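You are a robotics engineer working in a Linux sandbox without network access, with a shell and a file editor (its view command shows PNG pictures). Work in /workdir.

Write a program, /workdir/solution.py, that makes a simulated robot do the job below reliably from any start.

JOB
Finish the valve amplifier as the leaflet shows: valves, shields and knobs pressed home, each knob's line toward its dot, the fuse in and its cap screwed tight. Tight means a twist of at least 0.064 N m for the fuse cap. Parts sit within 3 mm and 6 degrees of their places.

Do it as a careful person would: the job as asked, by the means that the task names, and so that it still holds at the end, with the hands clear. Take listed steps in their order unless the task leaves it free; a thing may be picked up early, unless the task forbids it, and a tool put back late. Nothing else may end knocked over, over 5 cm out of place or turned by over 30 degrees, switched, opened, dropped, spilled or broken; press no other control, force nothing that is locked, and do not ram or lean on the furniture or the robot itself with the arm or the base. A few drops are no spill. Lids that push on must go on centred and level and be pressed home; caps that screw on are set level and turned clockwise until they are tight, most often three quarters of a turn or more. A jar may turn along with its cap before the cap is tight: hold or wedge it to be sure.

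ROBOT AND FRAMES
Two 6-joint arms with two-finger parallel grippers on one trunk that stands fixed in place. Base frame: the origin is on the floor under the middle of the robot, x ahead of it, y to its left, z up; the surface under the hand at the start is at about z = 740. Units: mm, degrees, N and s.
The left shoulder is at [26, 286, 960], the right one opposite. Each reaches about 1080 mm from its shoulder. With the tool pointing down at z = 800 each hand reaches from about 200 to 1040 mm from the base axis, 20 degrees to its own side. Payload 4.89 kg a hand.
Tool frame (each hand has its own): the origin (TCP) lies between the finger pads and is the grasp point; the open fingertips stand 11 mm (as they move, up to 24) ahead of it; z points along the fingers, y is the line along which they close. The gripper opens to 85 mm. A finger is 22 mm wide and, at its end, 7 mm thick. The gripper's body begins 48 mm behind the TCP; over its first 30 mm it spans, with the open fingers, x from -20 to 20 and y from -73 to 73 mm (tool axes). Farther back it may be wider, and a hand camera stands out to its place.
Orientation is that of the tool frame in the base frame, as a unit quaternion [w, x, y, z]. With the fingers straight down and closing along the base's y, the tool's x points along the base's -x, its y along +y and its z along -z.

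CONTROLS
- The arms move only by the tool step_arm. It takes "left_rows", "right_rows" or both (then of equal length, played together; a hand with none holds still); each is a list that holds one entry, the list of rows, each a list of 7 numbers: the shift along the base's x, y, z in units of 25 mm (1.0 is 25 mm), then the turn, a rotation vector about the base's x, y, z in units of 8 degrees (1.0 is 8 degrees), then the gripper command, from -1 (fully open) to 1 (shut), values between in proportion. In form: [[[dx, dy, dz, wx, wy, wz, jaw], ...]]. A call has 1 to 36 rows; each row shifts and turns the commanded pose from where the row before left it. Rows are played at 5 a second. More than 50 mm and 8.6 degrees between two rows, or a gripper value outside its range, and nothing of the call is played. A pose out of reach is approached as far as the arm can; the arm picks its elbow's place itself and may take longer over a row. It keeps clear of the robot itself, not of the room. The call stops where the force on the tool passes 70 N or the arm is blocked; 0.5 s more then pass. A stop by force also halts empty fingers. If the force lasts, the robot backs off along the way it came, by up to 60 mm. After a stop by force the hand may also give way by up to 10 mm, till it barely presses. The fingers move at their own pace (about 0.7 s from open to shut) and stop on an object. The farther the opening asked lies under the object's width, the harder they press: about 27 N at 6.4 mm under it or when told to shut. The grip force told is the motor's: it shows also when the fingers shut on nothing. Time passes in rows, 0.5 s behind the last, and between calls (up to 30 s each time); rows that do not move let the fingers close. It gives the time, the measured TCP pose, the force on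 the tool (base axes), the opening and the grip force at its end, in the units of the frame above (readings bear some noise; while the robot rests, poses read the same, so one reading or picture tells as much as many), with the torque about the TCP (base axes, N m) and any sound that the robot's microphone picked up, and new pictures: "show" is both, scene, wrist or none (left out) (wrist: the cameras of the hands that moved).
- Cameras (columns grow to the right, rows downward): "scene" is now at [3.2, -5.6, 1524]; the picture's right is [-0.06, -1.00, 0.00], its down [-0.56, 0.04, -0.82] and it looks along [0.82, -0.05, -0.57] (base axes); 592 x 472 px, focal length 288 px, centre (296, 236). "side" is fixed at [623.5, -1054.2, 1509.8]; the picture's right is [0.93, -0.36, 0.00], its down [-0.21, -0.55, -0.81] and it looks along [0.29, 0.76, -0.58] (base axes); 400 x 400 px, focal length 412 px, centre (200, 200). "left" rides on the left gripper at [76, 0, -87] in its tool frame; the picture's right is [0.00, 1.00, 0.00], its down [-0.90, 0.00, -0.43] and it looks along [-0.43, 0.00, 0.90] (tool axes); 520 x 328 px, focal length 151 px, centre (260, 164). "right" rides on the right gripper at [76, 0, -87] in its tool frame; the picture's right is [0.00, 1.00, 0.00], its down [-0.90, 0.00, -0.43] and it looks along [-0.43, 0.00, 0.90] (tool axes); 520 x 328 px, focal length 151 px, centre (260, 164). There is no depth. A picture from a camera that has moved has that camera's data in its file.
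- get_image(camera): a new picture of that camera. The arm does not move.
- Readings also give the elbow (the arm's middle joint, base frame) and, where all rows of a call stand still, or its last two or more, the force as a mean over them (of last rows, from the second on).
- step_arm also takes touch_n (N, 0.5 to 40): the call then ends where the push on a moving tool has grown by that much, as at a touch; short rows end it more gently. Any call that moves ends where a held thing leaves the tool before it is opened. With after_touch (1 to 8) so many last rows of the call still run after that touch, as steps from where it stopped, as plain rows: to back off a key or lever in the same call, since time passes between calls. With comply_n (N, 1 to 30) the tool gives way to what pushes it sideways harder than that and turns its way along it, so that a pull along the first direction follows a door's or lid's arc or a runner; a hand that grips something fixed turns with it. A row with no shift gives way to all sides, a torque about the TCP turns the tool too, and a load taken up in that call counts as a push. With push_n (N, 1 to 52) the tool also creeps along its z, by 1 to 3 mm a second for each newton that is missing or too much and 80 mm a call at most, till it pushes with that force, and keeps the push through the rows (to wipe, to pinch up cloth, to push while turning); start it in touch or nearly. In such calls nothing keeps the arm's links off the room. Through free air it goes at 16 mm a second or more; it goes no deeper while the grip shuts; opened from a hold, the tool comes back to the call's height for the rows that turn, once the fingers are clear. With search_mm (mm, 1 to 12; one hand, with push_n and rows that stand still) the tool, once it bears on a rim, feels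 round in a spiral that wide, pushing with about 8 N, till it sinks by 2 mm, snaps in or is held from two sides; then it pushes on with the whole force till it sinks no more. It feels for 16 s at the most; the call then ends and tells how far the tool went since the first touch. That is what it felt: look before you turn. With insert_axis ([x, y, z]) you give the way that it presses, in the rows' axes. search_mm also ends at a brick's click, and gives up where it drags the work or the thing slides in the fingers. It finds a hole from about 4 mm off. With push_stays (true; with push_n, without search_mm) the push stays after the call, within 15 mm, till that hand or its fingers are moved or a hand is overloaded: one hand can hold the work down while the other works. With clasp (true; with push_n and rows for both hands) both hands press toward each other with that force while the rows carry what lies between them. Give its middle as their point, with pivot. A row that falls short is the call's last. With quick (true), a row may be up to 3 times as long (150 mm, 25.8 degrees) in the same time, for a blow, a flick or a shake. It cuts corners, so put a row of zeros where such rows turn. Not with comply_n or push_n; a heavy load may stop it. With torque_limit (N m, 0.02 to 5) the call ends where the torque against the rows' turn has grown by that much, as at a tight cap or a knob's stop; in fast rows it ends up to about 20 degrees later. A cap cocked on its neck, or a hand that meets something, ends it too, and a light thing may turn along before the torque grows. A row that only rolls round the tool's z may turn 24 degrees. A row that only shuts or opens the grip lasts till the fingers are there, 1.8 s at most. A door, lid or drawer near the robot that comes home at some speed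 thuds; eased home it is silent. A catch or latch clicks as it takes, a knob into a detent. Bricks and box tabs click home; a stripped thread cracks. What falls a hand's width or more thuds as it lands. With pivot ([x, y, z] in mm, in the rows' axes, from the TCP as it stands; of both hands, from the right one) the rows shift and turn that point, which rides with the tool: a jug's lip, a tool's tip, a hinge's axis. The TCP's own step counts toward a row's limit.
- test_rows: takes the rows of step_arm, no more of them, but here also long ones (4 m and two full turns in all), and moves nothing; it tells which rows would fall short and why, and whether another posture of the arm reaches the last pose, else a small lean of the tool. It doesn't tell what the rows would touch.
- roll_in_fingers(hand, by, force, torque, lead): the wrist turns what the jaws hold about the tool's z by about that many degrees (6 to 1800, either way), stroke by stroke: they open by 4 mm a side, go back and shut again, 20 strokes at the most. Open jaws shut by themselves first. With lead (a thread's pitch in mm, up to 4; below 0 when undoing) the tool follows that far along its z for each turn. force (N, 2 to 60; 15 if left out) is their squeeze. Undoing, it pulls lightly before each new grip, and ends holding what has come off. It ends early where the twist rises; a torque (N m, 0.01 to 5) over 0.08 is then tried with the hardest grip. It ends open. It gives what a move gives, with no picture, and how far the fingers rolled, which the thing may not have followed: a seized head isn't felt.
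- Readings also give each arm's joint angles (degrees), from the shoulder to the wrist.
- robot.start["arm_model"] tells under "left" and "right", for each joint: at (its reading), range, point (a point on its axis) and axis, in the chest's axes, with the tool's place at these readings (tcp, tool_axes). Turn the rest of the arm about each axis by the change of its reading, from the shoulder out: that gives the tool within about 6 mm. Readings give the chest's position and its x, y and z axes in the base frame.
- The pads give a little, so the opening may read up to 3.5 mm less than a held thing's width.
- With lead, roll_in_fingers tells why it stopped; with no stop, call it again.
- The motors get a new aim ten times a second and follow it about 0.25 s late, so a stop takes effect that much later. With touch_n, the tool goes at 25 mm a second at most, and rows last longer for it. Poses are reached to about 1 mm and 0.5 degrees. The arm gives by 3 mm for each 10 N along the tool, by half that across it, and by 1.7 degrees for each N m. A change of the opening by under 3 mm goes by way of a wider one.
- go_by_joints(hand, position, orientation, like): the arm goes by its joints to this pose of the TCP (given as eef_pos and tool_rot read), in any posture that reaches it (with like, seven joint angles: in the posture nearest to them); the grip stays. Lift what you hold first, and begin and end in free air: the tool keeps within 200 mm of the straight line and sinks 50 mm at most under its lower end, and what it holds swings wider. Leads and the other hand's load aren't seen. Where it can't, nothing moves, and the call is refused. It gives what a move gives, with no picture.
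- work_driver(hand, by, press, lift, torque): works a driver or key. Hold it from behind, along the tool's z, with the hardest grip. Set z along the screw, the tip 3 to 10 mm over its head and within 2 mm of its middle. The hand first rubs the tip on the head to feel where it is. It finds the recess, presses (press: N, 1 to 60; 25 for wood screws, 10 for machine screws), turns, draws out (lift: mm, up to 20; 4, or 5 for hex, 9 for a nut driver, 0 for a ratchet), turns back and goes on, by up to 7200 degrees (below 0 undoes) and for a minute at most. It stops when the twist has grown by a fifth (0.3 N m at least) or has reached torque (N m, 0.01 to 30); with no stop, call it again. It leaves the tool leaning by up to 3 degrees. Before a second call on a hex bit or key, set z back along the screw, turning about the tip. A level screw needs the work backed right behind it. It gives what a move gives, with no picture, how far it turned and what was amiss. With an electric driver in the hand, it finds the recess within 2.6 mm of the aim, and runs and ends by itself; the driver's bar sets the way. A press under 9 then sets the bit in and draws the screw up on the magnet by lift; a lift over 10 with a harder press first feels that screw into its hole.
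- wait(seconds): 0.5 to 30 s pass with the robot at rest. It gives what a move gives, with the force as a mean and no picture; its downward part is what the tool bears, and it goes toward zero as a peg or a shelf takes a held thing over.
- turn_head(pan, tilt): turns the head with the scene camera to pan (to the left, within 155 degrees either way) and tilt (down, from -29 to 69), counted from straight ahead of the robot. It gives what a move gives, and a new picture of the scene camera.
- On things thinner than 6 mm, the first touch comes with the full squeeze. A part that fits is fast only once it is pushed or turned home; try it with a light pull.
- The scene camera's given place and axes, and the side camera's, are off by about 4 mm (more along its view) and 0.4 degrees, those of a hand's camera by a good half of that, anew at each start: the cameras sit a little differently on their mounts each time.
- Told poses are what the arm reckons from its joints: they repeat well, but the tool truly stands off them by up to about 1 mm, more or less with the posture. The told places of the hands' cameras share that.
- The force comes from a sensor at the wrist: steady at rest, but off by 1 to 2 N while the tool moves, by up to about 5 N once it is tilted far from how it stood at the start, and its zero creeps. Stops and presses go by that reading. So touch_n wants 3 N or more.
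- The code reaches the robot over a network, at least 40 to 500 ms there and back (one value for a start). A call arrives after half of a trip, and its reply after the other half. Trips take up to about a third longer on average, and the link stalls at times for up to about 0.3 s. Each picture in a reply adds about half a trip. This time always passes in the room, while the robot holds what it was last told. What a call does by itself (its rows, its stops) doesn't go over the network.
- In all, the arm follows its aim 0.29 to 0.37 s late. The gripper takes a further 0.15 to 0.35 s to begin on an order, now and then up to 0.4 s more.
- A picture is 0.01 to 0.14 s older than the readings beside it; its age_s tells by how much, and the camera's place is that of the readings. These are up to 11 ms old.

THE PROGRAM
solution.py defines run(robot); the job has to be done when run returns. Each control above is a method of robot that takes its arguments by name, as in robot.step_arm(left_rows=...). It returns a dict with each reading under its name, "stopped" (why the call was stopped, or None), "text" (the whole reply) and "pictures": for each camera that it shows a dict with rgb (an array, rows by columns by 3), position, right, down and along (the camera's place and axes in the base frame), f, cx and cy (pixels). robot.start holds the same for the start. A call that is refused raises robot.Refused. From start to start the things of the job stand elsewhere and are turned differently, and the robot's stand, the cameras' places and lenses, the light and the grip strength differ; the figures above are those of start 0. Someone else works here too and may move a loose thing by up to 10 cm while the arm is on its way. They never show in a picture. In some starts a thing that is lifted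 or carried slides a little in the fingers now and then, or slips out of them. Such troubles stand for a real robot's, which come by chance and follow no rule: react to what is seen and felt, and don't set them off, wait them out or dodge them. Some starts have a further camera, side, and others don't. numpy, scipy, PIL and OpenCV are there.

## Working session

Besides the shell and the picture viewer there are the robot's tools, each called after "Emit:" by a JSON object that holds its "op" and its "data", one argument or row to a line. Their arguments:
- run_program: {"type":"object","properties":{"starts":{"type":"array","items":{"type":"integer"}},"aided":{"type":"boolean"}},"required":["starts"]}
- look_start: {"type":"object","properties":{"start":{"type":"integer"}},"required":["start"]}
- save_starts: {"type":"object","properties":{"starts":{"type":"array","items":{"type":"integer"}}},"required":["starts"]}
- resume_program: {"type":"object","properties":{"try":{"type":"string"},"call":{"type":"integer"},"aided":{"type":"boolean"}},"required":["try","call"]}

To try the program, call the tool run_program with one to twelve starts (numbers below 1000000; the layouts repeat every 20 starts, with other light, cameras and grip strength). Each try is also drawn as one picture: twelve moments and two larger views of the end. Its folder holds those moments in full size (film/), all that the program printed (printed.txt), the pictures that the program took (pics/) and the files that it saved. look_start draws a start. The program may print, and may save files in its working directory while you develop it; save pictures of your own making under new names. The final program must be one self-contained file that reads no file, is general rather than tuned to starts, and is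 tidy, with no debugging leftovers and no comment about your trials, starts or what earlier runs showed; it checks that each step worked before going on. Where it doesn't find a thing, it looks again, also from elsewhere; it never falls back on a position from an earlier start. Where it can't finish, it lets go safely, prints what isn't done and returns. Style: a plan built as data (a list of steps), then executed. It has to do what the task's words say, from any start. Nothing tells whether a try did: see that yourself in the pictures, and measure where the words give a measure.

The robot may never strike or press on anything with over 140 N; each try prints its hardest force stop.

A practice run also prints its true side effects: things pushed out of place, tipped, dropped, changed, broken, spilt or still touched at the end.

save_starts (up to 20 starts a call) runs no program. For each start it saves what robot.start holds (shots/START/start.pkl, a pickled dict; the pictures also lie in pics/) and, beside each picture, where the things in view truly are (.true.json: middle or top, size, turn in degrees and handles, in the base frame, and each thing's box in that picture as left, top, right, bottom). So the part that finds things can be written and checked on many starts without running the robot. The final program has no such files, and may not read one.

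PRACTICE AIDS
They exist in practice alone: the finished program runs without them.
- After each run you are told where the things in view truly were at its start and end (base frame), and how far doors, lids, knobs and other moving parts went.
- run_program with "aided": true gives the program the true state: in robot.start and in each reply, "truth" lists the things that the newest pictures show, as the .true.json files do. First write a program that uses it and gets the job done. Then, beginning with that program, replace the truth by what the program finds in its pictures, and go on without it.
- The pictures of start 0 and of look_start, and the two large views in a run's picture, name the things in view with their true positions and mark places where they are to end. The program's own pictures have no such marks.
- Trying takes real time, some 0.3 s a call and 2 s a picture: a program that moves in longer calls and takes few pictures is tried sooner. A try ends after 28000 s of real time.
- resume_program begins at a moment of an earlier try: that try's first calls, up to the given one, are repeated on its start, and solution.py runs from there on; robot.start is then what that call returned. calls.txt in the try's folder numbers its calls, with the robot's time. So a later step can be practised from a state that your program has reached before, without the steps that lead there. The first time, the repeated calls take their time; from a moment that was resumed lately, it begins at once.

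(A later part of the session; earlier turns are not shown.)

```bash
cd /workdir && cat src/10_geometry.py src/20_kit.py src/30_arm.py
```

```text
"""Finishes the valve amplifier: valves, shields, fuse, fuse cap and knobs, in the leaflet's order.

The hand cameras are calibrated on the chassis' printed plate. A small network marks the two ends of
every part in their pictures, and several views give each part's pose. A planner with a model of
the arms and the table picks collision-free grips; parts that lie, or that the fitting hand can't
reach, are first set down on a free spot. Units are mm, degrees, N and s.
"""
import base64
import io
import itertools
import lzma
from dataclasses import dataclass, field
from functools import lru_cache
from typing import NamedTuple

import cv2
import numpy as np
from scipy.optimize import least_squares
from scipy.spatial.transform import Rotation
from scipy.special import expit

# ---------------------------------------------------------------------------------- geometry

X, Y, Z = np.eye(3)
DOWN = np.diag([-1.0, 1.0, -1.0])
SKY_Z = 1060.0        # nothing on the bench stands this high
norm = np.linalg.norm


class Trouble(Exception):
    """A step didn't work; the message tells how."""


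def unit(v):
    return v / (norm(v, axis=-1, keepdims=True) + 1e-12)


def wrap(degrees):
    return (degrees + 180) % 360 - 180


def turn(vector):
    """The rotation matrix of a rotation vector in degrees."""
    return cv2.Rodrigues(np.radians(np.asarray(vector, float)))[0]


def turn_vector(matrix):
    return Rotation.from_matrix(matrix).as_rotvec(degrees=True)


def angle_between(a, b):
    return np.degrees(np.arctan2(norm(np.cross(a, b)), a @ b))


def swing(a, b):
    """The shortest rotation that takes direction a to direction b."""
    axis = np.cross(a, b)
    return turn((unit(axis) if norm(axis) > 1e-9 else X) * angle_between(a, b))


def heading(v):
    return np.degrees(np.arctan2(v[1], v[0]))


class Pose(NamedTuple):
    p: np.ndarray
    R: np.ndarray

    def __matmul__(self, other):
        return Pose(self.at(other.p), self.R @ other.R)

    def at(self, points):
        return np.asarray(points, float) @ self.R.T + self.p

    def local(self, points):
        return (points - self.p) @ self.R

    def inverse(self):
        return Pose(-self.p @ self.R, self.R.T)

    def shifted(self, by):
        return Pose(self.p + by, self.R)

    @property
    def axis(self):
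        return self.R[:, 2]

    @property
    def yaw(self):
        return heading(self.R[:, 0])


def level(p, yaw=0.0):
    return Pose(np.array(p, float), turn(Z * yaw))


def lying(foot, top):
    """The pose at foot whose z points to top and whose y is level."""
    axis = top - foot
    return Pose(foot, turn(Z * heading(axis)) @ turn(Y * angle_between(axis, Z)))


def box(frame, low, high, rounding=0.0):
    """A solid as a row of numbers: its axes, middle and half sizes, and a radius added round its z."""
    low, high = np.array(low, float), np.array(high, float)
    return np.r_[frame.R.T.ravel(), frame.at((low + high) / 2) @ frame.R, (high - low) / 2, rounding]


def rod(frame, length, radius):
    return box(frame, (0, 0, 0), (0, 0, length), radius)


def gaps(points, solids):
    """The signed distance of each point to each solid."""
    def corner(a, b):
        return np.sqrt(np.maximum(a, 0) ** 2 + np.maximum(b, 0) ** 2) + np.minimum(np.maximum(a, b), 0)

    points, solids = np.asarray(points, np.float32), np.asarray(solids, np.float32).reshape(-1, 16).T
    x, y, z = (abs(points @ solids[3 * k:3 * k + 3] - solids[9 + k]) - solids[12 + k] for k in range(3))
    return corner(corner(x, y) - solids[15], z)


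def balls(a, b, radius):
    """A row of overlapping balls (x, y, z, radius) from a to b."""
    count = int(norm(np.subtract(b, a)) / max(radius * 0.8, 6)) + 2
    return np.c_[np.linspace(a, b, count), np.full(count, radius)]


def carried(pose, shape):
    return np.c_[pose.at(shape[:, :3]), shape[:, 3]]


def clearance(shape, solids):
    """How far a set of balls keeps from the solids."""
    shape = shape[shape[:, 2] - shape[:, 3] < SKY_Z]
    return float((gaps(shape[:, :3], solids) - shape[:, 3:]).min(initial=99.0))
# ----------------------------------------------------------------------------------- the kit


class Kind(NamedTuple):
    """A sort of part: a body of revolution whose axis runs from its foot to its top."""
    name: str
    count: int
    length: float
    radius: float
    width: float          # where the fingers hold it
    tips: tuple           # heights over the foot for the fingertips in a grip from the top
    waists: tuple         # ... and in a grip from the side
    entry: float          # height of the foot over the plate where it first meets its seat
    home: float           # ... and where it is pressed home
    push: float
    snaps: bool = True
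    sunk: float = 0.0     # how deep it stands in the rack

    @property
    def shape(self):
        """Balls that cover it."""
        r = min(self.radius, self.length / 2)
        rims = np.vstack([ring(0, 0, z, self.radius, 8)[:, :3] for z in (0, self.length)])
        return np.vstack([balls(Z * r, Z * (self.length - r), r), np.c_[rims, np.zeros(len(rims))]])


POWER = Kind("power valve", 2, 100, 16, 30, (44, 60), (40, 56), 11.5, 0, 26)
RECTIFIER = Kind("rectifier valve", 1, 80, 16, 30, (38, 50), (34, 44), 11.5, 0, 26)
SMALL = Kind("small valve", 3, 58.5, 10.5, 21, (28, 35), (22, 28), 18, 0.5, 22, sunk=7)
SHIELD = Kind("valve shield", 3, 63.5, 14.5, 28.5, (30, 42), (22, 32), 58, 3.3, 18)
KNOB = Kind("control knob", 4, 19, 13, 21, (5.5, 8), (3.5,), 14, 2, 18)
CAP = Kind("fuse cap", 1, 25, 11.5, 23, (8, 12), (5,), 31.5, 15, 8, snaps=False)
FUSE = Kind("fuse", 1, 32, 3.2, 6.4, (25,), (7,), 23, -0.5, 8, snaps=False, sunk=13)
KINDS = (POWER, RECTIFIER, SMALL, SHIELD, KNOB, CAP, FUSE)


class Seat(NamedTuple):
    """A place on the chassis' plate: x to the right and y to the back of its middle."""
    name: str
    kind: Kind
    x: float
    y: float

    def shares(self, other):
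        return other is not None and (self.x, self.y) == (other.x, other.y)


OCTAL_SEATS = (Seat("left power valve", POWER, -62, 58), Seat("right power valve", POWER, 0, 58),
               Seat("rectifier", RECTIFIER, 62, 58))
SMALL_SEATS = tuple(Seat(f"valve V{i + 1}", SMALL, -115 + 60 * i, -8) for i in range(3))
SHIELD_SEATS = tuple(Seat(f"shield V{i + 1}", SHIELD, -115 + 60 * i, -8) for i in range(3))
FUSE_SEAT = Seat("fuse", FUSE, 85, -8)
CAP_SEAT = Seat("fuse cap", CAP, 85, -8)
KNOB_SEATS = tuple(Seat(f"{name} knob", KNOB, -120 + 65 * i, -64)
                   for i, name in enumerate(("gain", "bass", "treble", "level")))
SEATS = (*OCTAL_SEATS, *SMALL_SEATS, *SHIELD_SEATS, FUSE_SEAT, CAP_SEAT, *KNOB_SEATS)

TABLE_Z = 740.0
MAT_HEIGHT, RACK_HEIGHT, PLATE_HEIGHT = 9.0, 17.0, 45.0
CAP_PITCH, CAP_TORQUE, CAP_TIGHT_FOOT = 1.5, 0.11, 11.0


def line(a, b, step=8):
    """Points and tangents along a straight edge."""
    a, b = np.array(a, float), np.array(b, float)
    points = np.linspace(a, b, int(norm(b - a) / step) + 2)
    return np.c_[points, np.tile(unit(b - a), (len(points), 1))]


def ring(x, y, z, radius, count=12):
    """Points and tangents round a level circle."""
    a = np.arange(count) * 2 * np.pi / count
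    return np.c_[x + radius * np.cos(a), y + radius * np.sin(a), 0 * a + z, -np.sin(a), np.cos(a), 0 * a]


def outline(*corners, step=12):
    return np.vstack([line(a, b, step) for a, b in zip(corners, corners[1:] + corners[:1])])


def rectangle(x, y):
    return outline((-x, -y, 0), (x, -y, 0), (x, y, 0), (-x, y, 0))


# The dark front panel's border and its four dots; the lighter side is on the left of each edge.
PLATE_EDGES = np.vstack(
    [line((-155, -41, 0), (155, -41, 0)), line((150, -90.7, 0), (-150, -90.7, 0)),
     line((-160.9, -82, 0), (-160.9, -46, 0), 5), line((160.9, -46, 0), (160.9, -82, 0), 5)]
    + [ring(seat.x, -46, 0, 2.5, 8) for seat in KNOB_SEATS])
RACK_EDGES = rectangle(55, 115)
MAT_EDGES = rectangle(400, 165)
LEAFLET_SLOPE = 27.0
LEAFLET_EDGES = outline((-210, 0, 1), (210, 0, 1), (210, 134, 264), (-210, 134, 264))

# How the chassis and the rack look from above: (left, front, right, back) patches, each with its
# lightness and blueness, painted in this order.
PLATE_LOOK = (((-185, -115, 185, 115), (0.4, 0.5)), ((-165, -95, 165, 95), (0.85, -0.2)),
              ((-161, -91, 161, -41), (0.15, 0)), ((-162, 28, -102, 95), (0.1, 0)),
              ((102, 28, 162, 95), (0.1, 0)),
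              *(((seat.x - 16, 42, seat.x + 16, 74), (0.2, 0)) for seat in OCTAL_SEATS))
RACK_LOOK = (((-75, -135, 75, 135), (0.4, 0.5)), ((-55, -115, 55, 115), (0.65, -0.6)))


@dataclass(eq=False)
class Part:
    kind: Kind
    pose: Pose            # origin at the foot, z toward the top; a knob's line points along y
    seat: Seat = None
    failures: int = 0

    @property
    def ends(self):
        return self.pose.at([0 * Z, Z * self.kind.length])

    @property
    def middle(self):
        return self.ends.mean(0)

    @property
    def tilt(self):
        return angle_between(self.pose.axis, Z)

    @property
    def upright(self):
        return self.tilt < 0.5

    @property
    def summit(self):
        """The height of its highest point."""
        return self.ends[:, 2].max() + self.kind.radius * np.sin(np.radians(self.tilt))

    @property
    def solid(self):
        return rod(self.pose, self.kind.length, self.kind.radius)


@dataclass
class Bench:
    """Where things are. Each frame has its origin in the middle of the thing's top face; the
    leaflet's is in the middle of its foot."""
    chassis: Pose
    mat: Pose
    leaflet: Pose
    rack: Pose
    parts: list = field(default_factory=list)

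    def slabs(self):
        """Table, mat, rack and chassis, each as its frame and half its length and width."""
        return ((self.mat.shifted(-Z * MAT_HEIGHT), 2000, 2000), (self.mat, 400, 165), (self.rack, 55, 115),
                (self.chassis, 165, 95))

    def floors(self):
        """The surfaces that parts rest on; fingers may come close to these."""
        return np.array([box(frame, (-x, -y, -300), (x, y, 0)) for frame, x, y in self.slabs()])

    def floor_z(self, point):
        return max(frame.p[2] for frame, *half in self.slabs() if (abs(frame.local(point)[:2]) <= half).all())

    def rest_z(self, kind, point):
        """The height of the foot of a part that stands at a point."""
        floor = self.floor_z(point)
        return floor - kind.sunk * (floor == self.rack.p[2])

    def obstacles(self, without=None, seat=None):
        """All that the arm must keep well off, but for one part and one seat's own fittings."""
        sheet = self.leaflet @ Pose(np.zeros(3), turn(-X * LEAFLET_SLOPE))
        solids = [box(frame, (-x, -y, -300), (x, y, -4)) for frame, x, y in self.slabs()[2:]]
        solids += [box(sheet, (-215, -5, 0), (215, 8, 302)),
                   box(self.leaflet, (-215, 0, 0), (215, 195, 4)),
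                   box(self.leaflet, (-215, 60, 0), (215, 195, 120)),
                   box(self.chassis, (-162, 27, 0), (-101, 89, 57)),
                   box(self.chassis, (101, 27, 0), (162, 89, 57))]
        fittings = ((OCTAL_SEATS, 11.5, 18), (SMALL_SEATS, 18, 14), ((FUSE_SEAT,), 23, 9), (KNOB_SEATS, 14, 5))
        solids += [rod(self.chassis @ level((s.x, s.y, 0)), height, radius)
                   for seats, height, radius in fittings for s in seats if not s.shares(seat)]
        return np.array(solids + [part.solid for part in self.parts
                                  if part is not without and not (part.seat and part.seat.shares(seat))])

    def seat_pose(self, seat):
        return self.chassis @ level((seat.x, seat.y, seat.kind.home))

    def place_chassis(self, pose):
        """Notes where the chassis is, with all that has been fitted to it."""
        for part in self.parts:
            if part.seat:
                part.pose = pose @ self.chassis.inverse() @ part.pose
        self.chassis = pose

    def loose(self, kind=None):
        return [part for part in self.parts if part.seat is None and kind in (None, part.kind)]

    def fitted(self, seat):
        return next((part for part in self.parts if part.seat == seat), None)


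# ---------------------------------------------------------------------------------- the arms

FULL_OPENING = 85.0


def fingertip(opening):
    """How far the fingertips stand ahead of the TCP."""
    return np.sqrt(57.15 ** 2 - (opening / 2 - 5) ** 2) - 32


@lru_cache(None)
def hand_shape(opening):
    """Balls that cover the gripper, its camera and its flange, in the tool frame."""
    half, tip = opening / 2, fingertip(opening)
    shape = [balls((0, -12, -67), (0, 12, -67), 20), balls((0, -26, -90), (0, 26, -90), 19),
             balls((0, 0, -132), (0, 0, -250), 44), balls((-42, -6, -97), (-42, 6, -97), 19),
             balls((81, -12, -99), (81, 12, -99), 20), balls((40, 0, -120), (70, 0, -106), 12)]
    for side in (-1, 1):
        shape += [[(x, side * (half + out), tip - back, 0)] for x in (-11, -4, 4, 11)
                  for out, back in ((0, 0), (7.5, 0), (12, 7), (13, 17), (13, 27), (0, 12), (0, 24))]
        for x in (-9, 9):
            shape.append(balls((x, side * (half + 7), tip - 45), (x, side * 13, -77), 10))
            shape.append(balls((x / 2, side * (half + 22), tip - 49), (x / 2, side * (56 + opening / 11), -78), 10))
    return np.vstack(shape)


def between(a, b, mm=45.0, degrees=8.3, twist=None):
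    """Poses from a (left out) to b in even steps. The tool swings the short way and rolls by twist."""
    lean = turn_vector(swing(a.axis, b.axis))
    if twist is None:
        twist = roll_between(a, b)
    count = int(max(norm(b.p - a.p) / mm, np.hypot(norm(lean), twist) * 1.02 / degrees)) + 1
    return [Pose(a.p + t * (b.p - a.p), turn(lean * t) @ a.R @ turn(Z * twist * t))
            for t in np.arange(1, count + 1) / count]


def roll_between(a, b):
    return heading((swing(a.axis, b.axis) @ a.R).T @ b.R[:, 0])


class Arm:
    """One arm: its commanded pose, its kinematics and its camera's mounting error."""

    def __init__(self, robot, name):
        self.robot, self.name, self.side = robot, name, 1 if name == "left" else -1
        self.reply = robot.start
        self.pose = self.measured()
        self.opening = FULL_OPENING
        self.mount = np.zeros(6)
        self.load = None
        model = robot.start["arm_model"][name]
        points, axis = np.array(model["point"]), np.array(model["axis"][1])
        flat = points - np.outer(points @ axis, axis)
        self.base = points[0] + robot.start["chest position"]
        self.upper, self.fore, self.knuckle = norm(np.diff(flat[[1, 3, 4, 6]], axis=0), axis=1)
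        self.offset = (points[6] - points[0]) @ axis
        self.hand = norm(points[6] - model["tcp"]) + 100
        self.knuckle = np.sqrt(self.knuckle ** 2 - 100 ** 2)

    def reading(self, what):
        return self.reply[f"{self.name}_{what}"]

    def measured(self):
        w, x, y, z = self.reading("tool_rot")
        return Pose(np.array(self.reading("eef_pos")), Rotation.from_quat([x, y, z, w]).as_matrix())

    def posture(self, pose):
        """The last joint's angle, the reach left to spare and the links' points; None if out of reach."""
        wrist = pose.p - self.hand * pose.axis
        span = np.hypot(*(wrist - self.base)[:2])
        if span < 300:
            return None
        bearing = np.radians(heading(wrist - self.base)) - np.arcsin(self.offset / span)
        across = np.array([-np.sin(bearing), np.cos(bearing), 0])
        out = unit(np.cross(pose.axis, across))
        roll = heading(-out @ pose.R)
        corner = wrist - self.knuckle * out
        end = corner - self.offset * across
        reach = norm(end - self.base)
        spare = self.upper + self.fore - 8 - reach
        if spare < 0 or abs(roll) > 171 or abs(pose.axis @ across) > 0.9:
            return None
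        along = (end - self.base) / reach
        ahead = (reach ** 2 + self.upper ** 2 - self.fore ** 2) / (2 * reach)
        elbow = self.base + ahead * along + np.sqrt(self.upper ** 2 - ahead ** 2) * np.cross(along, across)
        return roll, spare, (wrist, corner, end, elbow)

    def shape(self, pose, opening):
        """Balls that cover the whole arm at a pose; None if it is out of reach."""
        posture = self.posture(pose)
        if posture is None:
            return None
        wrist, corner, end, elbow = posture[2]
        return np.vstack([carried(pose, hand_shape(round(opening))), balls(wrist, corner + 0.2 * (corner - wrist), 52),
                          balls(corner, end + 0.15 * (end - corner), 52), balls(end, elbow, 50)])

    def rows(self, poses):
        jaw = float(np.clip(1 - 2 * self.opening / FULL_OPENING, -1, 1))
        return [[*((b.p - a.p) / 25).tolist(), *(turn_vector(b.R @ a.R.T) / 8).tolist(), jaw]
                for a, b in zip([self.pose] + poses, poses)]

    def play(self, poses, show="none", **options):
        """Moves through the poses, one a row. Returns why the call was stopped, or None."""
        for first in range(0, len(poses), 36):
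            some, last = poses[first:first + 36], first + 36 >= len(poses)
            self.reply = self.robot.step_arm(**{f"{self.name}_rows": [self.rows(some)]},
                                             show=show if last else "none", **options)
            self.pose = self.measured() if "now the measured" in self.reply["text"] else some[-1]
            if self.reply["stopped"]:
                self.pose = self.measured()
                return self.reply["stopped"]
        return None

    def move(self, poses, look=False):
        """A move through free air, with a picture at its end if asked."""
        stopped = self.play(poses + poses[-1:] * look, show="wrist" if look else "none")
        if stopped or norm(self.measured().p - self.pose.p) > 5:
            self.pose = self.measured()
            raise Trouble(f"the {self.name} arm didn't get through ({stopped or 'it fell short'})")
        return View(self.reply["pictures"][self.name], self) if look else None

    def set_opening(self, opening):
        self.opening = opening
        self.play([self.pose] * 2)
        return self.reading("opening")
```

```bash
cd /workdir && cat src/40_view.py src/45_network.py src/48_parts.py
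```

```text
# ------------------------------------------------------------------ pictures and rigid things

SLANT = 1.3           # the flattest line of sight that is used, as a tangent from the vertical


class View:
    """One picture of a hand camera."""

    def __init__(self, picture, arm):
        self.arm, self.rgb = arm, picture["rgb"].astype(np.float32)
        u, _, vt = np.linalg.svd(np.array([picture["right"], picture["down"], picture["along"]]).T)
        self.told = Pose(np.array(picture["position"], float), u @ vt)
        self.focal, self.centre = picture["f"], np.array([picture["cx"], picture["cy"]]) - 0.5
        self.smooth = cv2.GaussianBlur(self.rgb, (0, 0), 0.6)
        hand = hand_shape(round(arm.reading("opening")))
        self.hand = carried(arm.measured(), hand[hand[:, 0] < 35])
        self.marks = None

    @property
    def camera(self):
        return self.told @ Pose(self.arm.mount[:3], turn(self.arm.mount[3:]))

    def project(self, points):
        local = self.camera.local(points)
        return local[..., :2] / np.maximum(local[..., 2:], 1) * self.focal + self.centre

    def shows(self, pixels, past_tips=0):
        """Whether pixels lie in the picture, at most so many rows past the fingertips."""
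        u, v = pixels[..., 0] - self.centre[0], pixels[..., 1]
        return (abs(u) < self.centre[0] - 4) & (v > 4) & (v < 174 + past_tips + 0.5 * np.maximum(abs(u) - 70, 0))

    def sees(self, point, solids):
        """Whether the detector has a clear look at a point."""
        eye = self.camera.p
        sight = point - eye
        if norm(sight[:2]) > -0.95 * SLANT * sight[2] or not self.shows(self.project(point), 50):
            return False
        steps = eye + np.linspace(0.1, 0.97, 60)[:, None] * sight
        return bool(gaps(steps, solids).min() > 0
                    and (norm(steps[:, None] - self.hand[:, :3], axis=2) - self.hand[:, 3]).min() > 3)

    def sample(self, pixels, image=None):
        return cv2.remap(self.rgb if image is None else image, pixels.astype(np.float32), None,
                         cv2.INTER_CUBIC, borderValue=(128, 128, 128))

    def find_edges(self, edges, reach, signed=False):
        """Looks across each model edge for the picture's edge: its pixels, normals and which were found."""
        pixels = self.project(edges[:, :3])
        normals = unit(self.project(edges[:, :3] + 0.1 * edges[:, 3:]) - pixels) @ [[0, 1], [-1, 0]]
        offsets = np.arange(-reach - 0.5, reach + 0.51, 0.25)
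        profile = self.sample(pixels[:, None] + normals[:, None] * offsets[:, None], self.smooth)
        step, offsets = profile[:, :-4] - profile[:, 4:], offsets[2:-2]
        slope = np.maximum(step.sum(2) / 3 ** 0.5, 0) if signed else norm(step, axis=2)
        best = (slope * np.exp(-0.5 * (offsets / reach) ** 2)).argmax(1)
        peak = slope[np.arange(len(best)), best]
        weight = np.maximum(slope - 0.7 * peak[:, None], 0) * (abs(offsets - offsets[best, None]) < 1.3)
        shift = weight @ offsets / (weight.sum(1) + 1e-9)
        found = (peak > 10) & (abs(offsets[best]) < reach - 0.2) & self.shows(pixels)
        return pixels + normals * shift[:, None], normals, found


def ground_grid(low, high, step, z):
    xs, ys = (np.arange(a, b, step) for a, b in zip(low, high))
    return np.dstack([*np.meshgrid(xs, ys), np.full((len(ys), len(xs)), z)])


def match_look(views, look, z, yaws, low=(250, -800), high=(1150, 800), step=4.0):
    """Finds a flat pattern at height z in the views' mosaic. Returns its pose and the match's score."""
    grid = ground_grid(low, high, step, z)
    total, weights = np.zeros((*grid.shape[:2], 2)), np.full(grid.shape[:2], 1e-12)
    for view in views:
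        pixels = view.project(grid)
        rgb = view.sample(pixels, view.smooth)
        light = np.maximum(rgb.mean(2), 0)
        weight = view.shows(pixels) * unit(view.camera.p - grid)[..., 2] ** 6
        total += weight[..., None] * np.dstack([light / 255, (rgb[..., 2] - rgb[..., 0]) / (light + 30)])
        weights += weight
    mosaic = (total / weights[..., None]).astype(np.float32)
    half = np.ceil(np.hypot(*look[0][0][:2]) / step) * step
    cells = ground_grid((-half, -half), (half + 1, half + 1), step, 0)
    best = (None, -1.0)
    for yaw in yaws:
        x, y, _ = np.moveaxis(cells @ turn(Z * yaw), 2, 0)
        pattern = np.full((*x.shape, 2), np.nan, np.float32)
        for (left, front, right, back), colour in look:
            pattern[(x >= left) & (x <= right) & (y >= front) & (y <= back)] = colour
        mask = (~np.isnan(pattern)).astype(np.float32)
        score = np.nan_to_num(cv2.matchTemplate(mosaic, np.nan_to_num(pattern), cv2.TM_CCOEFF_NORMED, mask=mask),
                              posinf=0, neginf=0)
        score[score > 1] = 0
        row, column = np.unravel_index(score.argmax(), score.shape)
        if score[row, column] > best[1]:
            best = (level(grid[row, column] + (half, half, 0), yaw), score[row, column])
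    return best


def fit_edges(views, edges, pose, reaches=(4, 2.5, 1.5), free_z=False, mount_of=None):
    """Refines a level pose, and an arm's camera mount if given, so that the model's edges meet the
    pictures'. Returns the pose and the share of the edges in view that fit."""
    spreads = np.array([30, 30, 3 if free_z else 0.01, 10] + [2.5, 2.5, 3.5, 0.25, 0.25, 0.25] * bool(mount_of))
    state, share = np.r_[np.zeros(4), mount_of.mount if mount_of else []], 0.0

    def placed(state):
        if mount_of:
            mount_of.mount = state[4:]
        return level(pose.p + state[:3], pose.yaw + state[3])

    for reach in reaches:
        now = placed(state)
        found = [view.find_edges(np.c_[now.at(edges[:, :3]), edges[:, 3:] @ now.R.T], reach, edges is PLATE_EDGES)
                 for view in views]

        def misses(state):
            points = placed(state).at(edges[:, :3])
            return np.concatenate([((view.project(points) - pixels) * normals).sum(1)[seen]
                                   for view, (pixels, normals, seen) in zip(views, found)] + [0.3 * state / spreads])

        result = least_squares(misses, state, loss="cauchy", f_scale=reach / 5, x_scale=spreads, max_nfev=15)
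        state = result.x
        in_view = sum(view.shows(view.project(now.at(edges[:, :3]))).sum() for view in views)
        share = (abs(result.fun[:-len(state)]) < 0.6).sum() / max(in_view, 40)
    return placed(state), share


# ------------------------------------------------------------------------- the part detector

PIXEL = 1.15          # mm per pixel of the detector's picture
LAYERS = {"a1": (9, 14, 24), "a2": (9, 24, 24), "b1": (9, 24, 32), "b2": (9, 32, 32), "c1": (9, 32, 40),
          "c2": (9, 40, 40), "c3": (9, 40, 40), "u1": (1, 40, 128), "d": (9, 32, 32), "u2": (1, 32, 96),
          "e": (9, 24, 24), "out": (1, 24, 14)}


@lru_cache(None)
def weights():
    """Each layer's kernel and bias, unpacked from WEIGHTS."""
    data, layers = io.BytesIO(lzma.decompress(base64.b85decode("".join(WEIGHTS.split())))), {}
    for name, shape in LAYERS.items():
        scale, bias = np.frombuffer(data.read(4 * shape[2]), np.float16).astype(np.float32).reshape(2, -1)
        layers[name] = np.frombuffer(data.read(int(np.prod(shape))), np.int8).reshape(shape) * scale, bias
    return layers


def layer(name, x, spacing=1):
    """A linear 1 x 1 convolution, or a rectified 3 x 3 one with its taps that far apart."""
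    kernel, bias = weights()[name]
    if len(kernel) == 1:
        return x @ kernel[0] + bias
    rows, columns = x.shape[:2]
    x = np.pad(x, ((spacing, spacing), (spacing, spacing), (0, 0)))
    total = np.tile(bias, (rows, columns, 1))
    for tap, (i, j) in zip(kernel, itertools.product((0, spacing, 2 * spacing), repeat=2)):
        total += x[i:i + rows, j:j + columns] @ tap
    return np.maximum(total, 0)


def end_maps(rgb, slopes):
    """How likely a part's end is at each place of a picture seen from above, at half its resolution:
    rows by columns by kind by (foot, top). slopes gives the line of sight at each place."""
    def blocks(x):
        return x.reshape(len(x) // 2, 2, -1, 2, x.shape[2]).swapaxes(1, 2)

    def spread(x):
        return x.reshape(*x.shape[:2], 2, 2, -1).swapaxes(1, 2).reshape(2 * len(x), 2 * x.shape[1], -1)

    x = blocks((np.clip(rgb / 255, 0, 1) - 0.45) * 3)
    a = layer("a2", layer("a1", np.dstack([x.reshape(*x.shape[:2], -1), slopes]).astype(np.float32)))
    b = layer("b2", layer("b1", blocks(a).max((2, 3))))
    c = layer("c1", blocks(b).max((2, 3)))
    c = c + layer("c2", c, 2)
    c = c + layer("c3", c, 4)
    b = layer("d", b + spread(layer("u1", c)))
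    a = layer("e", a + spread(layer("u2", b)))
    return expit(layer("out", a)).reshape(*a.shape[:2], len(KINDS), 2)


class Marks(NamedTuple):
    """Lines of sight to ends of parts, with the view each is from and how well it suits each kind."""
    view: np.ndarray
    end: np.ndarray
    origin: np.ndarray
    ray: np.ndarray
    scores: np.ndarray

    def where(self, chosen):
        return Marks(*(column[chosen] for column in self))

    def offsets(self, ends):
        """The vector from each line to its own end of a part, given as (foot, top)."""
        v = ends[..., self.end, :] - self.origin
        return v - (v * self.ray).sum(-1, keepdims=True) * self.ray

    def support(self, kind, ends, spread=2.5):
        """How much each mark speaks for a part with these ends."""
        return self.scores[:, KINDS.index(kind)] * np.exp(-0.5 * (self.offsets(ends) ** 2).sum(-1) / spread ** 2)


def detect(view, z):
    """The marks in a view, which is first redrawn as seen from above on the plane at height z."""
    eye = view.camera.p
    reach = SLANT * (eye[2] - z)
    cells = ground_grid(eye[:2] - reach, eye[:2] + reach, 8, z)
    cells = cells[view.shows(view.project(cells), 60)]
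    low = cells[:, :2].min(0) - 12
    size = np.ceil((cells[:, :2].max(0) + 12 - low) / (8 * PIXEL)) * 8 * PIXEL
    grid = ground_grid(low, low + size - PIXEL / 2, PIXEL, z)
    sights = grid[::2, ::2] + (PIXEL / 2, PIXEL / 2, 0) - eye
    maps = end_maps(view.sample(view.project(grid)), sights[..., :2] / (eye[2] - z))
    found = []
    for end in (0, 1):
        total = maps[..., end].sum(2)
        peaks = (total > 0.12) & (total == cv2.dilate(total, np.ones((5, 5))))
        for i, j in np.argwhere(peaks[2:-2, 2:-2]):
            near = np.s_[i:i + 5, j:j + 5]
            weight = np.maximum(total[near] - 0.3 * total[i + 2, j + 2], 0)
            found.append((end, *unit(np.tensordot(weight, sights[near])), *maps[i + 2, j + 2, :, end]))
    found = np.reshape(found, (-1, 4 + len(KINDS)))
    end, scores = found[:, 0].astype(int), found[:, 4:]
    scores[end == 1, :2] = scores[end == 1, :2].sum(1, keepdims=True)      # both octal valves have the same top
    return Marks(np.full(len(end), id(view)), end, np.tile(eye, (len(end), 1)), found[:, 1:4], scores)


# ------------------------------------------------------------------- parts from several views


def crossings(marks):
    """The points where lines of sight from different views meet."""
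    i, j = np.nonzero(marks.view[:, None] < marks.view)
    normal = np.cross(marks.ray[i], marks.ray[j])
    sine, apart = norm(normal, axis=1), marks.origin[j] - marks.origin[i]
    along = (np.cross(apart, marks.ray[j]) * normal).sum(1) / (sine ** 2 + 1e-9)
    points = marks.origin[i] + along[:, None] * marks.ray[i]
    points = points[(sine > 0.15) & (abs((apart * unit(normal)).sum(1)) < 4) & (abs(points[:, 2] - TABLE_Z - 80) < 95)]
    return points[np.unique(points // 3, axis=0, return_index=True)[1]]


def guesses(bench, kind, marks):
    """Pairs (foot, top) where parts of a kind might be."""
    marks = marks.where(marks.scores[:, KINDS.index(kind)] > 0.12)
    found = [part.ends for part in bench.parts if part.kind is kind]
    tops = marks.where(marks.end == 1)
    for z in {bench.rest_z(kind, frame.p) for frame, _, _ in bench.slabs()} | {f.p[2] for f, _, _ in bench.slabs()}:
        points = tops.origin + tops.ray * ((z + kind.length - tops.origin[:, 2]) / tops.ray[:, 2])[:, None]
        found += [(top - Z * kind.length, top) for top in points if bench.rest_z(kind, top) == z]
    feet, tops = crossings(marks.where(marks.end == 0)), crossings(tops)
    fitting = abs(norm(feet[:, None] - tops, axis=2) - kind.length) < 3 + 0.08 * kind.length
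    found += [(feet[i], tops[j]) for i, j in np.argwhere(fitting)]
    return np.reshape(found, (-1, 2, 3))


def fit_part(bench, kind, ends, marks):
    """The part that best meets the marks near two ends. One that stands is put upright on its floor."""
    def weighted(ends):
        support = marks.support(kind, ends, 3.5)
        near = marks.where(support > 0.02)
        return near, support[support > 0.02, None] * (200 / norm(near.origin - ends.mean(0), axis=1, keepdims=True)) ** 1.5

    def free(state):
        now = state.reshape(2, 3)
        return np.r_[(near.offsets(now) * weight).ravel(), 2 * (norm(now[1] - now[0]) - kind.length),
                     0.05 * (now - ends).ravel()]

    def standing(xy):
        return np.r_[xy, floor] + [0 * Z, Z * kind.length]

    for _ in range(2):
        near, weight = weighted(ends)
        ends = least_squares(free, ends.ravel(), loss="soft_l1", f_scale=0.7).x.reshape(2, 3)
    axis, floor = unit(ends[1] - ends[0]), bench.rest_z(kind, ends[0])
    if angle_between(axis, Z) < 5 + 220 / kind.length and abs(ends[1, 2] - kind.length - floor) < 5:
        xy = least_squares(lambda xy: (near.offsets(standing(xy)) * weight * (1 + near.end[:, None])).ravel(),
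                           ends[1, :2], loss="soft_l1", f_scale=0.7).x
        return Part(kind, level(standing(xy)[0]))
    return Part(kind, lying(*(ends.mean(0) + np.outer((-0.5, 0.5), axis * kind.length))))


def sightings(bench, part, views):
    """How many times an end of a part should show in the views."""
    solids = bench.obstacles(part, part.seat)[1:]
    solids = solids[gaps(part.middle, solids) > 0]
    probes = part.pose.at([Z * min(12, part.kind.length / 2), Z * part.kind.length])
    return sum(view.sees(probe, solids) for view in views for probe in probes)


def find_parts(bench, views):
    """The loose parts that the views show, the best supported first."""
    marks = Marks(*map(np.concatenate, zip(*(view.marks for view in views))))
    unused = np.ones(len(marks.end))
    for part in bench.parts:
        if part.seat:
            unused[norm(marks.offsets(part.ends), axis=1) < 5] = 0
    options = [(kind, ends) for kind in KINDS for ends in guesses(bench, kind, marks)]
    support = np.reshape([marks.support(kind, ends) for kind, ends in options], (len(options), len(unused)))
    parts = []
    while options and (evidence := support @ unused).max() > 0.7:
        best = evidence.argmax()
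        part = fit_part(bench, *options[best], marks.where(unused > 0))
        support[best] = 0
        seen = marks.support(part.kind, part.ends) @ unused
        others = [other.solid for other in parts + [fitted for fitted in bench.parts if fitted.seat]]
        if (seen > max(0.7, 0.22 * sightings(bench, part, views)) and gaps(part.middle, others).min(initial=9) > 2
                and part.middle[2] > bench.floor_z(part.middle)):
            parts.append(part)
            unused[norm(marks.offsets(part.ends), axis=1) < 6] = 0
    return parts


def line_yaw(knob, views):
    """The yaw of an upright knob, from the dark line on its top."""
    yaws, sideways, outward = np.arange(0, 360.0), np.arange(-1.6, 1.7, 0.2), np.linspace(-3, 3, 9)
    along = np.c_[-np.sin(np.radians(yaws)), np.cos(np.radians(yaws)), 0 * yaws][:, None, None]
    points = knob.ends[1] + along * (5.2 + outward[:, None]) + np.cross(along, Z) * sideways[:, None, None]
    total = np.zeros(len(yaws))
    for view in views:
        light = view.sample(view.project(points.reshape(len(yaws), -1, 3)), view.smooth).mean(2)
        dark = np.maximum(1 - light / np.percentile(light, 70), 0).reshape(points.shape[:3]).mean(2)
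        total += (dark * np.exp(-0.5 * (sideways / 3.5) ** 2)).max(1) * (150 / norm(view.camera.p - knob.middle)) ** 2
    weight = np.maximum(total - 0.9 * total.max(), 0) * (abs(wrap(yaws - total.argmax())) < 30)
    return total.argmax() + weight @ wrap(yaws - total.argmax()) / (weight.sum() + 1e-9)


def update_parts(bench, views, centre, radius):
    """Replaces what is known of the loose parts near a point by what the views show."""
    def inside(part):
        return norm((part.middle - centre)[:2]) < radius

    known, confirmed = bench.loose(), []
    for part in filter(inside, find_parts(bench, views)):
        same = [old for old in known if old.kind is part.kind and norm(old.middle - part.middle) < 20]
        if part.kind is KNOB and part.upright:
            solids = bench.obstacles(*same[:1])
            part.pose = level(part.pose.p, line_yaw(part, [v for v in views if v.sees(part.ends[1], solids)]))
        if same:
            known.remove(same[0])
            same[0].pose, part = part.pose, same[0]
        confirmed.append(part)
    unseen = [part for part in known if not inside(part) or sightings(bench, part, views) < 3]
    parts = [part for part in bench.parts if part.seat] + confirmed + unseen
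    bench.parts = [part for i, part in enumerate(parts) if part in confirmed
                   or sum(other.kind is part.kind for other in parts[:i]) < part.kind.count]
```

```bash
cd /workdir && cat src/50_travel.py src/70_setup.py dev_log.py dev_collect.py tools/base.py tools/mkdata.py tools/pack.py; ps aux | grep -c train.py; ps aux | grep train.py | head
```

```text
# ------------------------------------------------------------------------------ path planning

CAMERA = np.array([76.0, 0.0, -87.0])


def room(bench, arm, poses, opening, without=None, seat=None):
    """How far the arm keeps from the floors and from all else at these poses; negative if out of reach."""
    shapes = [arm.shape(pose, opening) for pose in poses]
    if any(shape is None for shape in shapes):
        return -99.0, -99.0
    shape = np.vstack(shapes)
    return clearance(shape, bench.floors()), clearance(shape, bench.obstacles(without, seat))


def path_room(bench, arm, start, poses):
    """The least clearance of the arm and its load along a path; negative if it can't be followed."""
    poses = [pose for a, b in zip([start] + poses, poses) for pose in between(a, b, 20, 9)]
    postures = [arm.posture(pose) for pose in poses]
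    if None in postures or max(abs(np.diff([0] + [p[0] - postures[0][0] for p in postures]))) > 60:
        return -99.0
    opening = max(arm.opening, arm.load.part.kind.width) if arm.load else arm.opening
    shape = [arm.shape(pose, opening) for pose in poses]
    if arm.load:
        shape += [carried(pose, arm.load.shape) for pose in poses]
    return clearance(np.vstack(shape), bench.floors() + bench.obstacles(arm.load and arm.load.part))


def pulled_in(arm, pose):
    """The pose, moved toward the shoulder if it is out of reach."""
    inward = unit((arm.base - pose.p) * (1, 1, 0))
    return next((near for near in (pose.shifted(inward * by) for by in range(0, 250, 10)) if arm.posture(near)), pose)


def route(bench, arm, goal):
    """Poses, one a row, that take the arm up, across and down to the goal clear of everything."""
    start = arm.pose
    ends = min(path_room(bench, arm, pose, [pose]) for pose in (start, goal))
    twist = roll_between(start, goal)
    rolls = [arm.posture(pose) for pose in (start, goal)]
    if None not in rolls:
        twist += 360 * round((rolls[0][0] - rolls[1][0] - twist) / 360)
    top = max(start.p[2], goal.p[2])
    bows = [0 * Z, -60 * bench.leaflet.R[:, 1], 70 * Z, 110 * unit((arm.base - goal.p) * (1, 1, 0)) + 40 * Z]
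    best = (-99.0, None)
    for rise, bow in itertools.product((None, 0, 30, 65, 110, 170, 240), bows):
        up, over = (pose if rise is None else pulled_in(arm, pose.shifted(Z * (top + rise - pose.p[2])))
                    for pose in (start, goal))
        across = between(up, over, min(32, norm(over.p - up.p) / 9 + 1) if bow.any() else 45, twist=twist)
        across = [pulled_in(arm, pose.shifted(bow * np.sin(np.pi * (i + 1) / len(across))))
                  for i, pose in enumerate(across)]
        poses = ((between(start, up) + [up] if up.p[2] > start.p[2] + 1 else []) + across
                 + ([over] + between(over, goal, 35) if over.p[2] > goal.p[2] + 1 else []))
        poses[-1] = goal
        poses = [pose for a, b in zip([start] + poses, poses) for pose in between(a, b, 49, 8.55)]
        gap = path_room(bench, arm, start, poses)
        if gap >= min(18, ends - 1) and gap > -99:
            return poses
        best = max(best, (gap, poses), key=lambda option: option[0])
    if best[0] < min(4, ends - 3) or best[1] is None:
        raise Trouble(f"no clear way for the {arm.name} arm")
    return best[1]


def camera_pose(place, yaw=0.0, lean=np.zeros(3)):
    """The tool pose that puts the hand's camera at a place."""
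    R = turn(lean) @ turn(Z * yaw) @ DOWN
    return Pose(place - R @ CAMERA, R)


def viewpoint(bench, arm, place, yaws, lean=np.zeros(3)):
    """A free tool pose with the camera at a place, or somewhat higher or nearer; None if there is none."""
    inward = unit((arm.base - place) * (1, 1, 0))
    for shift in (0 * Z, 30 * Z, 40 * inward, 70 * Z, 50 * Z + 80 * inward, 130 * Z + 40 * inward):
        for yaw in yaws:
            pose = camera_pose(place + shift, yaw, lean)
            if path_room(bench, arm, pose, [pose]) > 16:
                return pose
    return None


# --------------------------------------------------------------------------- getting to know the bench


class Workplace:
    """Both arms and what is known of the bench."""

    def __init__(self, robot):
        self.robot = robot
        self.arms = [Arm(robot, "left"), Arm(robot, "right")]
        self.bench = None

    def move_both(self, paths, look=True):
        """Moves both arms at once, and takes a picture with each if asked."""
        length = max(map(len, paths)) + look
        paths = [(path or [arm.pose]) for arm, path in zip(self.arms, paths)]
        paths = [path + path[-1:] * (length - len(path)) for path in paths]
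        for first in range(0, length, 36):
            rows = {f"{arm.name}_rows": [arm.rows(path[first:first + 36])] for arm, path in zip(self.arms, paths)}
            reply = self.robot.step_arm(**rows, show="wrist" if look and first + 36 >= length else "none")
            for arm, path in zip(self.arms, paths):
                arm.reply = reply
                arm.pose = arm.measured() if reply["stopped"] else path[first:first + 36][-1]
            if reply["stopped"]:
                raise Trouble(f"the arms didn't get through ({reply['stopped']})")
        return [View(reply["pictures"][arm.name], arm) for arm in self.arms
                if arm.name in reply["pictures"]] if look else []

    def park(self, arm):
        goal = Pose(np.array([470.0, 520.0 * arm.side, 1070.0]), DOWN)
        if norm(arm.pose.p - goal.p) > 5:
            arm.move(route(self.bench, arm, goal))

    def go(self, arm, goal, look=False):
        """Takes one arm to a pose, with the other one out of its way."""
        other = self.arms[arm is self.arms[0]]
        if min((pose.p[1] - other.pose.p[1]) * arm.side for pose in (arm.pose, goal)) < 430:
            self.park(other)
        return arm.move(route(self.bench, arm, goal), look)

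    def find_bench(self):
        """Finds the chassis and the rack from high up. The mat and the leaflet lie behind the chassis."""
        self.move_both([between(arm.pose, Pose(np.r_[arm.pose.p[:2], 1100], DOWN)) for arm in self.arms], False)
        views, plate_z = [], TABLE_Z + MAT_HEIGHT + PLATE_HEIGHT
        for stations in (((620, 190), (790, 190)), ((800, 450), (520, 450), (500, 190))):
            for x, y in stations:
                views += self.move_both([between(arm.pose, Pose(np.array([x, y * arm.side, 1100.0]), DOWN))
                                         for arm in self.arms])
            chassis, score = match_look(views, PLATE_LOOK, plate_z, range(0, 360, 5))
            chassis, share = fit_edges(views, PLATE_EDGES, chassis)
            if score > 0.55 and share > 0.4:
                break
        else:
            raise Trouble("the chassis wasn't found")
        mat = chassis @ level((0, 30, -PLATE_HEIGHT))
        rack, _ = match_look(views, RACK_LOOK, mat.p[2] + RACK_HEIGHT, mat.yaw + np.arange(-90, 90, 5),
                             mat.p[:2] - 560, mat.p[:2] + 560)
        self.bench = Bench(chassis, mat, mat @ level((17, 180, -MAT_HEIGHT)), rack)

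    def calibrate(self, arm):
        """Measures how the camera sits on the hand, from turned and leaning views of the plate."""
        bench, views = self.bench, []
        for yaw, lean, aside in ((-80, 0 * X, 0), (0, 24 * X, 50), (0, -20 * Y, 0), (0, -24 * X, -50), (80, 0 * X, 0)):
            target = bench.chassis.at((0, -50, 0)) + Y * (40 * arm.side + aside)
            pose = viewpoint(bench, arm, target + turn(lean) @ Z * 195, [yaw], lean)
            if pose:
                views.append(self.go(arm, pose, look=True))
        chassis, share = fit_edges(views, PLATE_EDGES, bench.chassis, (5, 3, 2, 1.5), free_z=True, mount_of=arm)
        if share < 0.5:
            raise Trouble(f"the {arm.name} camera couldn't be calibrated")
        bench.chassis = chassis

    def scan(self, offset=(0, 0), height=285):
        """Pictures of the whole bench, taken by both hands side by side."""
        bench, views = self.bench, []
        middle = bench.mat.p + (*offset, height)
        for row, x in enumerate((-215, -45, 125)):
            for y in (100, 280, 460)[::-1 if row % 2 else 1]:
                goals = [viewpoint(bench, arm, middle + (x, y - 280 + 280 * arm.side, 0), [0]) for arm in self.arms]
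                views += self.move_both([route(bench, arm, goal) if goal else [arm.pose]
                                         for arm, goal in zip(self.arms, goals)])
        return views

    def refine_bench(self, views):
        bench = self.bench
        for name, edges in (("mat", MAT_EDGES), ("rack", RACK_EDGES), ("leaflet", LEAFLET_EDGES)):
            pose, share = fit_edges(views, edges, getattr(bench, name), (6, 3, 1.5))
            if share > 0.3:
                setattr(bench, name, pose)


import pickle, time as _time
class Logged:
    """Development only: records pictures and truth."""
    def __init__(s, robot):
        s._r = robot; s.start = robot.start; s.Refused = robot.Refused; s.log = []; s.n = 0; s.tag = ''; s.t = 0; s.truth = robot.start.get('truth')
    def __getattr__(s, name):
        f = getattr(s._r, name)
        def call(**kw):
            r = f(**kw); s.n += 1; s.t = r.get('time', s.t)
            for cam, p in (r.get('pictures') or {}).items():
                s.truth = r.get('truth')
                if cam in ('left', 'right'):
                    s.log.append(dict(tag=s.tag, cam=cam, call=s.n, pic=p, truth=r.get('truth'), read={k: v for k, v in r.items() if k not in ('pictures', 'truth', 'text')}))
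            return r
        return call
    def save(s, **extra):
        pickle.dump(s.log, open('log.pkl', 'wb')); pickle.dump(extra, open('extra.pkl', 'wb'))
BYNAME = {k.name: k for k in KINDS}; BYNAME['amplifier fuse'] = FUSE
def true_part(t):
    k = BYNAME[t['name']]
    R = turn(Z * t['yaw']) @ turn(X * t['tilt'])
    return Part(k, Pose(np.array(t['centre']) - R[:, 2] * k.length / 2, R))
def run(robot):
    robot = Logged(robot); w = Workplace(robot); rng = np.random.default_rng(int(robot.start['left_eef_pos'][0] * 10 + robot.start['pictures']['left']['rgb'].sum()))
    info = {}; t0 = _time.time()
    try:
        robot.tag = 'over'; w.find_bench(); b = w.bench
        robot.tag = 'cal'
        for arm in w.arms:
            w.calibrate(arm); info[arm.name] = (arm.mount.copy(), tuple(b.chassis)); print(robot.t, arm.name, arm.mount.round(2), b.chassis.p.round(1), round(b.chassis.yaw, 2))
        robot.tag = 'scan'; views = w.scan(); w.refine_bench(views)
        info['bench'] = {n: tuple(getattr(b, n)) for n in ('chassis', 'mat', 'rack', 'leaflet')}
        th = {(t['name'], tuple(t['centre'])): t for l in robot.log for t in l['truth'] if t['name'] in BYNAME}
        b.parts = [true_part(t) for t in th.values()]
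        robot.tag = 'close'
        for arm in w.arms:
            mine = [p for p in b.parts if (p.middle[1] - b.chassis.p[1]) * arm.side > 0]
            while mine:
                p = min(mine, key=lambda p: norm(p.middle - arm.pose.p)); mine.remove(p)
                top = max(p.pose.p[2], p.pose.at(Z * p.kind.length)[2])
                for i in range(4 if p.tilt > 10 else 1 if p.kind is SMALL else 2):
                    for tries in range(25):
                        yaw = rng.uniform(-120, 120)
                        if (i + (p.kind is SMALL and rng.random() < .5)) % 2 == 0:
                            place = np.r_[p.middle[:2], top + rng.uniform(125, 170)] + turn(Z * yaw) @ np.array([rng.uniform(-40, 20), rng.uniform(-60, 60), 0])
                            pose = camera_pose(place, yaw); opening = 85.
                        else:
                            a = rng.uniform(0, 7); R = turn(np.array([np.cos(a), np.sin(a), 0]) * rng.choice([0, 0, 20, 40])) @ turn(Z * yaw) @ DOWN
                            pose = Pose(np.r_[p.middle[:2], top] - R[:, 2] * rng.uniform(48, 75), R); opening = p.kind.width + rng.uniform(14, 40)
                        old = arm.opening; arm.opening = opening
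                        try:
                            if path_room(b, arm, pose, [pose]) > 14:
                                w.go(arm, pose, look=True); break
                        except Trouble as e:
                            print('trouble', e)
                        arm.opening = old
        print(robot.t, len(b.parts), len(robot.log), 'real', round(t0) % 10000, round(_time.time() - t0))
    finally:
        robot.save(**info)
import pickle,glob,types,sys,os,time
os.chdir('/workdir')
exec(''.join(open(f).read() for f in sorted(glob.glob('src/*.py')))+open('dev_log.py').read())
def load(run):
    log=pickle.load(open(run+'/log.pkl','rb')); ex=pickle.load(open(run+'/extra.pkl','rb'))
    return log,ex
def fake_arms(ex=None):
    return {n:types.SimpleNamespace(name=n,mount=(ex[n][0].copy() if ex and n in ex else np.zeros(6))) for n in('left','right')}
def true_chassis(log):
    for l in log:
        for t in l['truth'] or []:
            if t['name']=='amplifier chassis': return level((*t['centre'][:2],794),t['yaw'])
def sheet(ims,cols,path='v/a.png'):
    h=max(i.shape[0] for i in ims); w=max(i.shape[1] for i in ims)
    rows=(len(ims)+cols-1)//cols; out=np.zeros((rows*h,cols*w,3),np.uint8)
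    for k,i in enumerate(ims): out[k//cols*h:k//cols*h+i.shape[0],k%cols*w:k%cols*w+i.shape[1]]=np.clip(i,0,255)
    cv2.imwrite(path,out[...,::-1])
STATIC=sorted(glob.glob('runs/009_*')+glob.glob('runs/010_*')+glob.glob('runs/011_*'))
"""run folders -> data/NAME.pkl : jpeg, camera, keypoints (channel, xyz, visible)"""
exec(open('/workdir/tools/base.py').read())
HEAD={(975,177):-3,(931,211):-1,(547,-157):179,(770,209):-90,(568,268):178,(571,-222):-179,(658,-400):97,(494,398):184,(755,-357):-88,(734,-460):-88,(835,-286):-12,(941,-295):0,
(505,89):181,(547,-149):180,(712,-446):-88,(748,116):-89,(820,341):52,(881,223):-1,(788,-428):-105,(639,450):92,(954,-230):2,(934,-165):-5,(480,-167):178,(677,-357):-69}
def part_of(t,extra={}):
    k=BYNAME[t['name']]; c=np.array(t['centre']); h=t['yaw']-90; known=t['tilt']<3 or t['tilt']>177
    for (x,y),v in {**HEAD,**extra}.items():
        if np.hypot(x-c[0],y-c[1])<4 and not known: h=v; known=True
    ax=turn(Z*h)@turn(Y*t['tilt'])@Z
    if t['tilt']==0:
        for z in (740,749,753,759):
            if abs(c[2]-k.length/2-z)<1.1: c[2]=z+k.length/2
    p=Part(k,Pose(c-ax*k.length/2,swing(Z,ax))); p.known=known; p.yaw=t['yaw']; return p
def hidden(C,point,solids,hand):
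    ray=C+np.linspace(.03,.97,int(norm(point-C)/4))[:,None]*(point-C)
    if any(s.gap(ray).min()<0 for s in solids): return True
    d=unit(point-C); v=hand[:,:3]-C; t=v@d
    return bool(((norm(v-t[:,None]*d,axis=1)<hand[:,3]+2.5)&(t>25)&(t<norm(point-C)+3)).any())
def record(l,mount,parts,bench,off):
    v=View(l['pic'],types.SimpleNamespace(mount=mount)); C=v.camera.p; n=l['cam']
    w,x,y,z=l['read'][n+'_tool_rot']; tool=Pose(np.array(l['read'][n+'_eef_pos']),Rotation.from_quat([x,y,z,w]).as_matrix())
    hs=hand_shape(round(min(85,l['read'][n+'_opening']))); hand=carried(tool,hs[hs[:,0]<50])
    fixed=[Box(bench['chassis'],(-165,-95,-45),(165,95,-1)),Box(bench['chassis'],(-162,28,0),(-102,88,55)),Box(bench['chassis'],(102,28,0),(162,88,55)),
           Box(bench['leaflet']@Pose(np.zeros(3),turn(-X*27)),(-210,-1,0),(210,6,295))]
    kp=[]
    for p in parts:
        others=[Rod(q.pose,q.kind.length,q.kind.radius-1) for q in parts if q is not p]
        for e in (0,1):
            pt=p.pose.at(Z*p.kind.length*e); probe=p.pose.at(Z*(p.kind.length if e else min(12,p.kind.length/2)))
            if not (abs(v.project(pt)-v.centre)<v.centre+30).all() or v.camera.local(pt)[2]<20: continue
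            inside=bool((abs(v.project(pt)-v.centre)<v.centre-2).all())
            kp.append((KINDS.index(p.kind)*2+e,*(pt+off),p.known and inside and not hidden(C,probe,fixed+others,hand),p.tilt,*(p.middle+off)))
    jpg=cv2.imencode('.jpg',l['pic']['rgb'],[cv2.IMWRITE_JPEG_QUALITY,97,cv2.IMWRITE_JPEG_SAMPLING_FACTOR,cv2.IMWRITE_JPEG_SAMPLING_FACTOR_444])[1]
    return dict(jpg=jpg,C=C,R=v.camera.R,f=v.focal,c=v.centre,kp=np.array(kp,float).reshape(-1,9),tag=l['tag'])
def static(run):
    log,ex=load(run); ch=true_chassis(log); bench={k:Pose(*v) for k,v in ex['bench'].items()}; bench['chassis']=ch
    arms=fake_arms(); off={}
    for n,arm in arms.items():
        vs=[View(l['pic'],arm) for l in log if l['tag']=='cal' and l['cam']==n]
        c,sh=fit_edges(vs,PLATE_EDGES,ch,(12,8,5,3,2,1.5),free_z=True,mount_of=arm); off[n]=(c.p-ch.p)*(.6,.6,1)
    seen={}
    for l in log:
        for t in l['truth']:
            if t['name'] in BYNAME:
                key=next((k for k in seen if k[0]==t['name'] and norm(np.subtract(k[1],t['centre']))<5),(t['name'],tuple(t['centre'])))
                seen.setdefault(key,[]).append((l['call'],t))
    out=[]
    for l in log:
        parts=[]
        for key,h in seen.items():
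            p=part_of(min(h,key=lambda e:abs(e[0]-l['call']))[1])
            if sum(k[0]==key[0] for k in seen)>p.kind.count and not h[0][0]<=l['call']<=h[-1][0]: p.known=False
            parts.append(p)
        out.append(record(l,arms[l['cam']].mount,parts,bench,off[l['cam']]))
    return out
if __name__=='__main__':
    for run in STATIC:
        d=static(run); pickle.dump(d,open('data/'+run[5:]+'.pkl','wb')); print(run,len(d),sum(len(r['kp']) for r in d),int(sum(r['kp'][:,4].sum() for r in d)),end='; ')
"""python3 tools/pack.py NET.pkl [step] -> src/99_weights.py"""
import sys,pickle,lzma,base64,numpy as np
sys.path.insert(0,'/workdir/tools'); from train import SHAPES
P=pickle.load(open(sys.argv[1],'rb')); q=float(sys.argv[2]) if len(sys.argv)>2 else .2; out=b''
for n in SHAPES:
    w=P[n]; s=np.maximum(np.sqrt((w**2).mean((0,1)))*q*(.3 if n in('a1','out') else 1),abs(w).max((0,1))/126).astype(np.float16)
    out+=s.tobytes()+P[n+'_b'].astype(np.float16).tobytes()+np.round(w/s.astype(np.float32)).astype(np.int8).tobytes()
t=base64.b85encode(lzma.compress(out,filters=[dict(id=lzma.FILTER_LZMA2,preset=9|lzma.PRESET_EXTREME,lc=0,lp=0,pb=0,nice_len=8)])).decode()
open('/workdir/src/99_weights.py','w').write('# The detector\'s weights: for each layer its scales, biases and whole-number kernel, compressed.\nWEIGHTS = """\n'+'\n'.join(t[i:i+118] for i in range(0,len(t),118))+'\n"""\n')
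print(len(t))
3
agent     2833  0.0  0.0   4324  2652 ?        S    14:23   0:00 grep train.py
```

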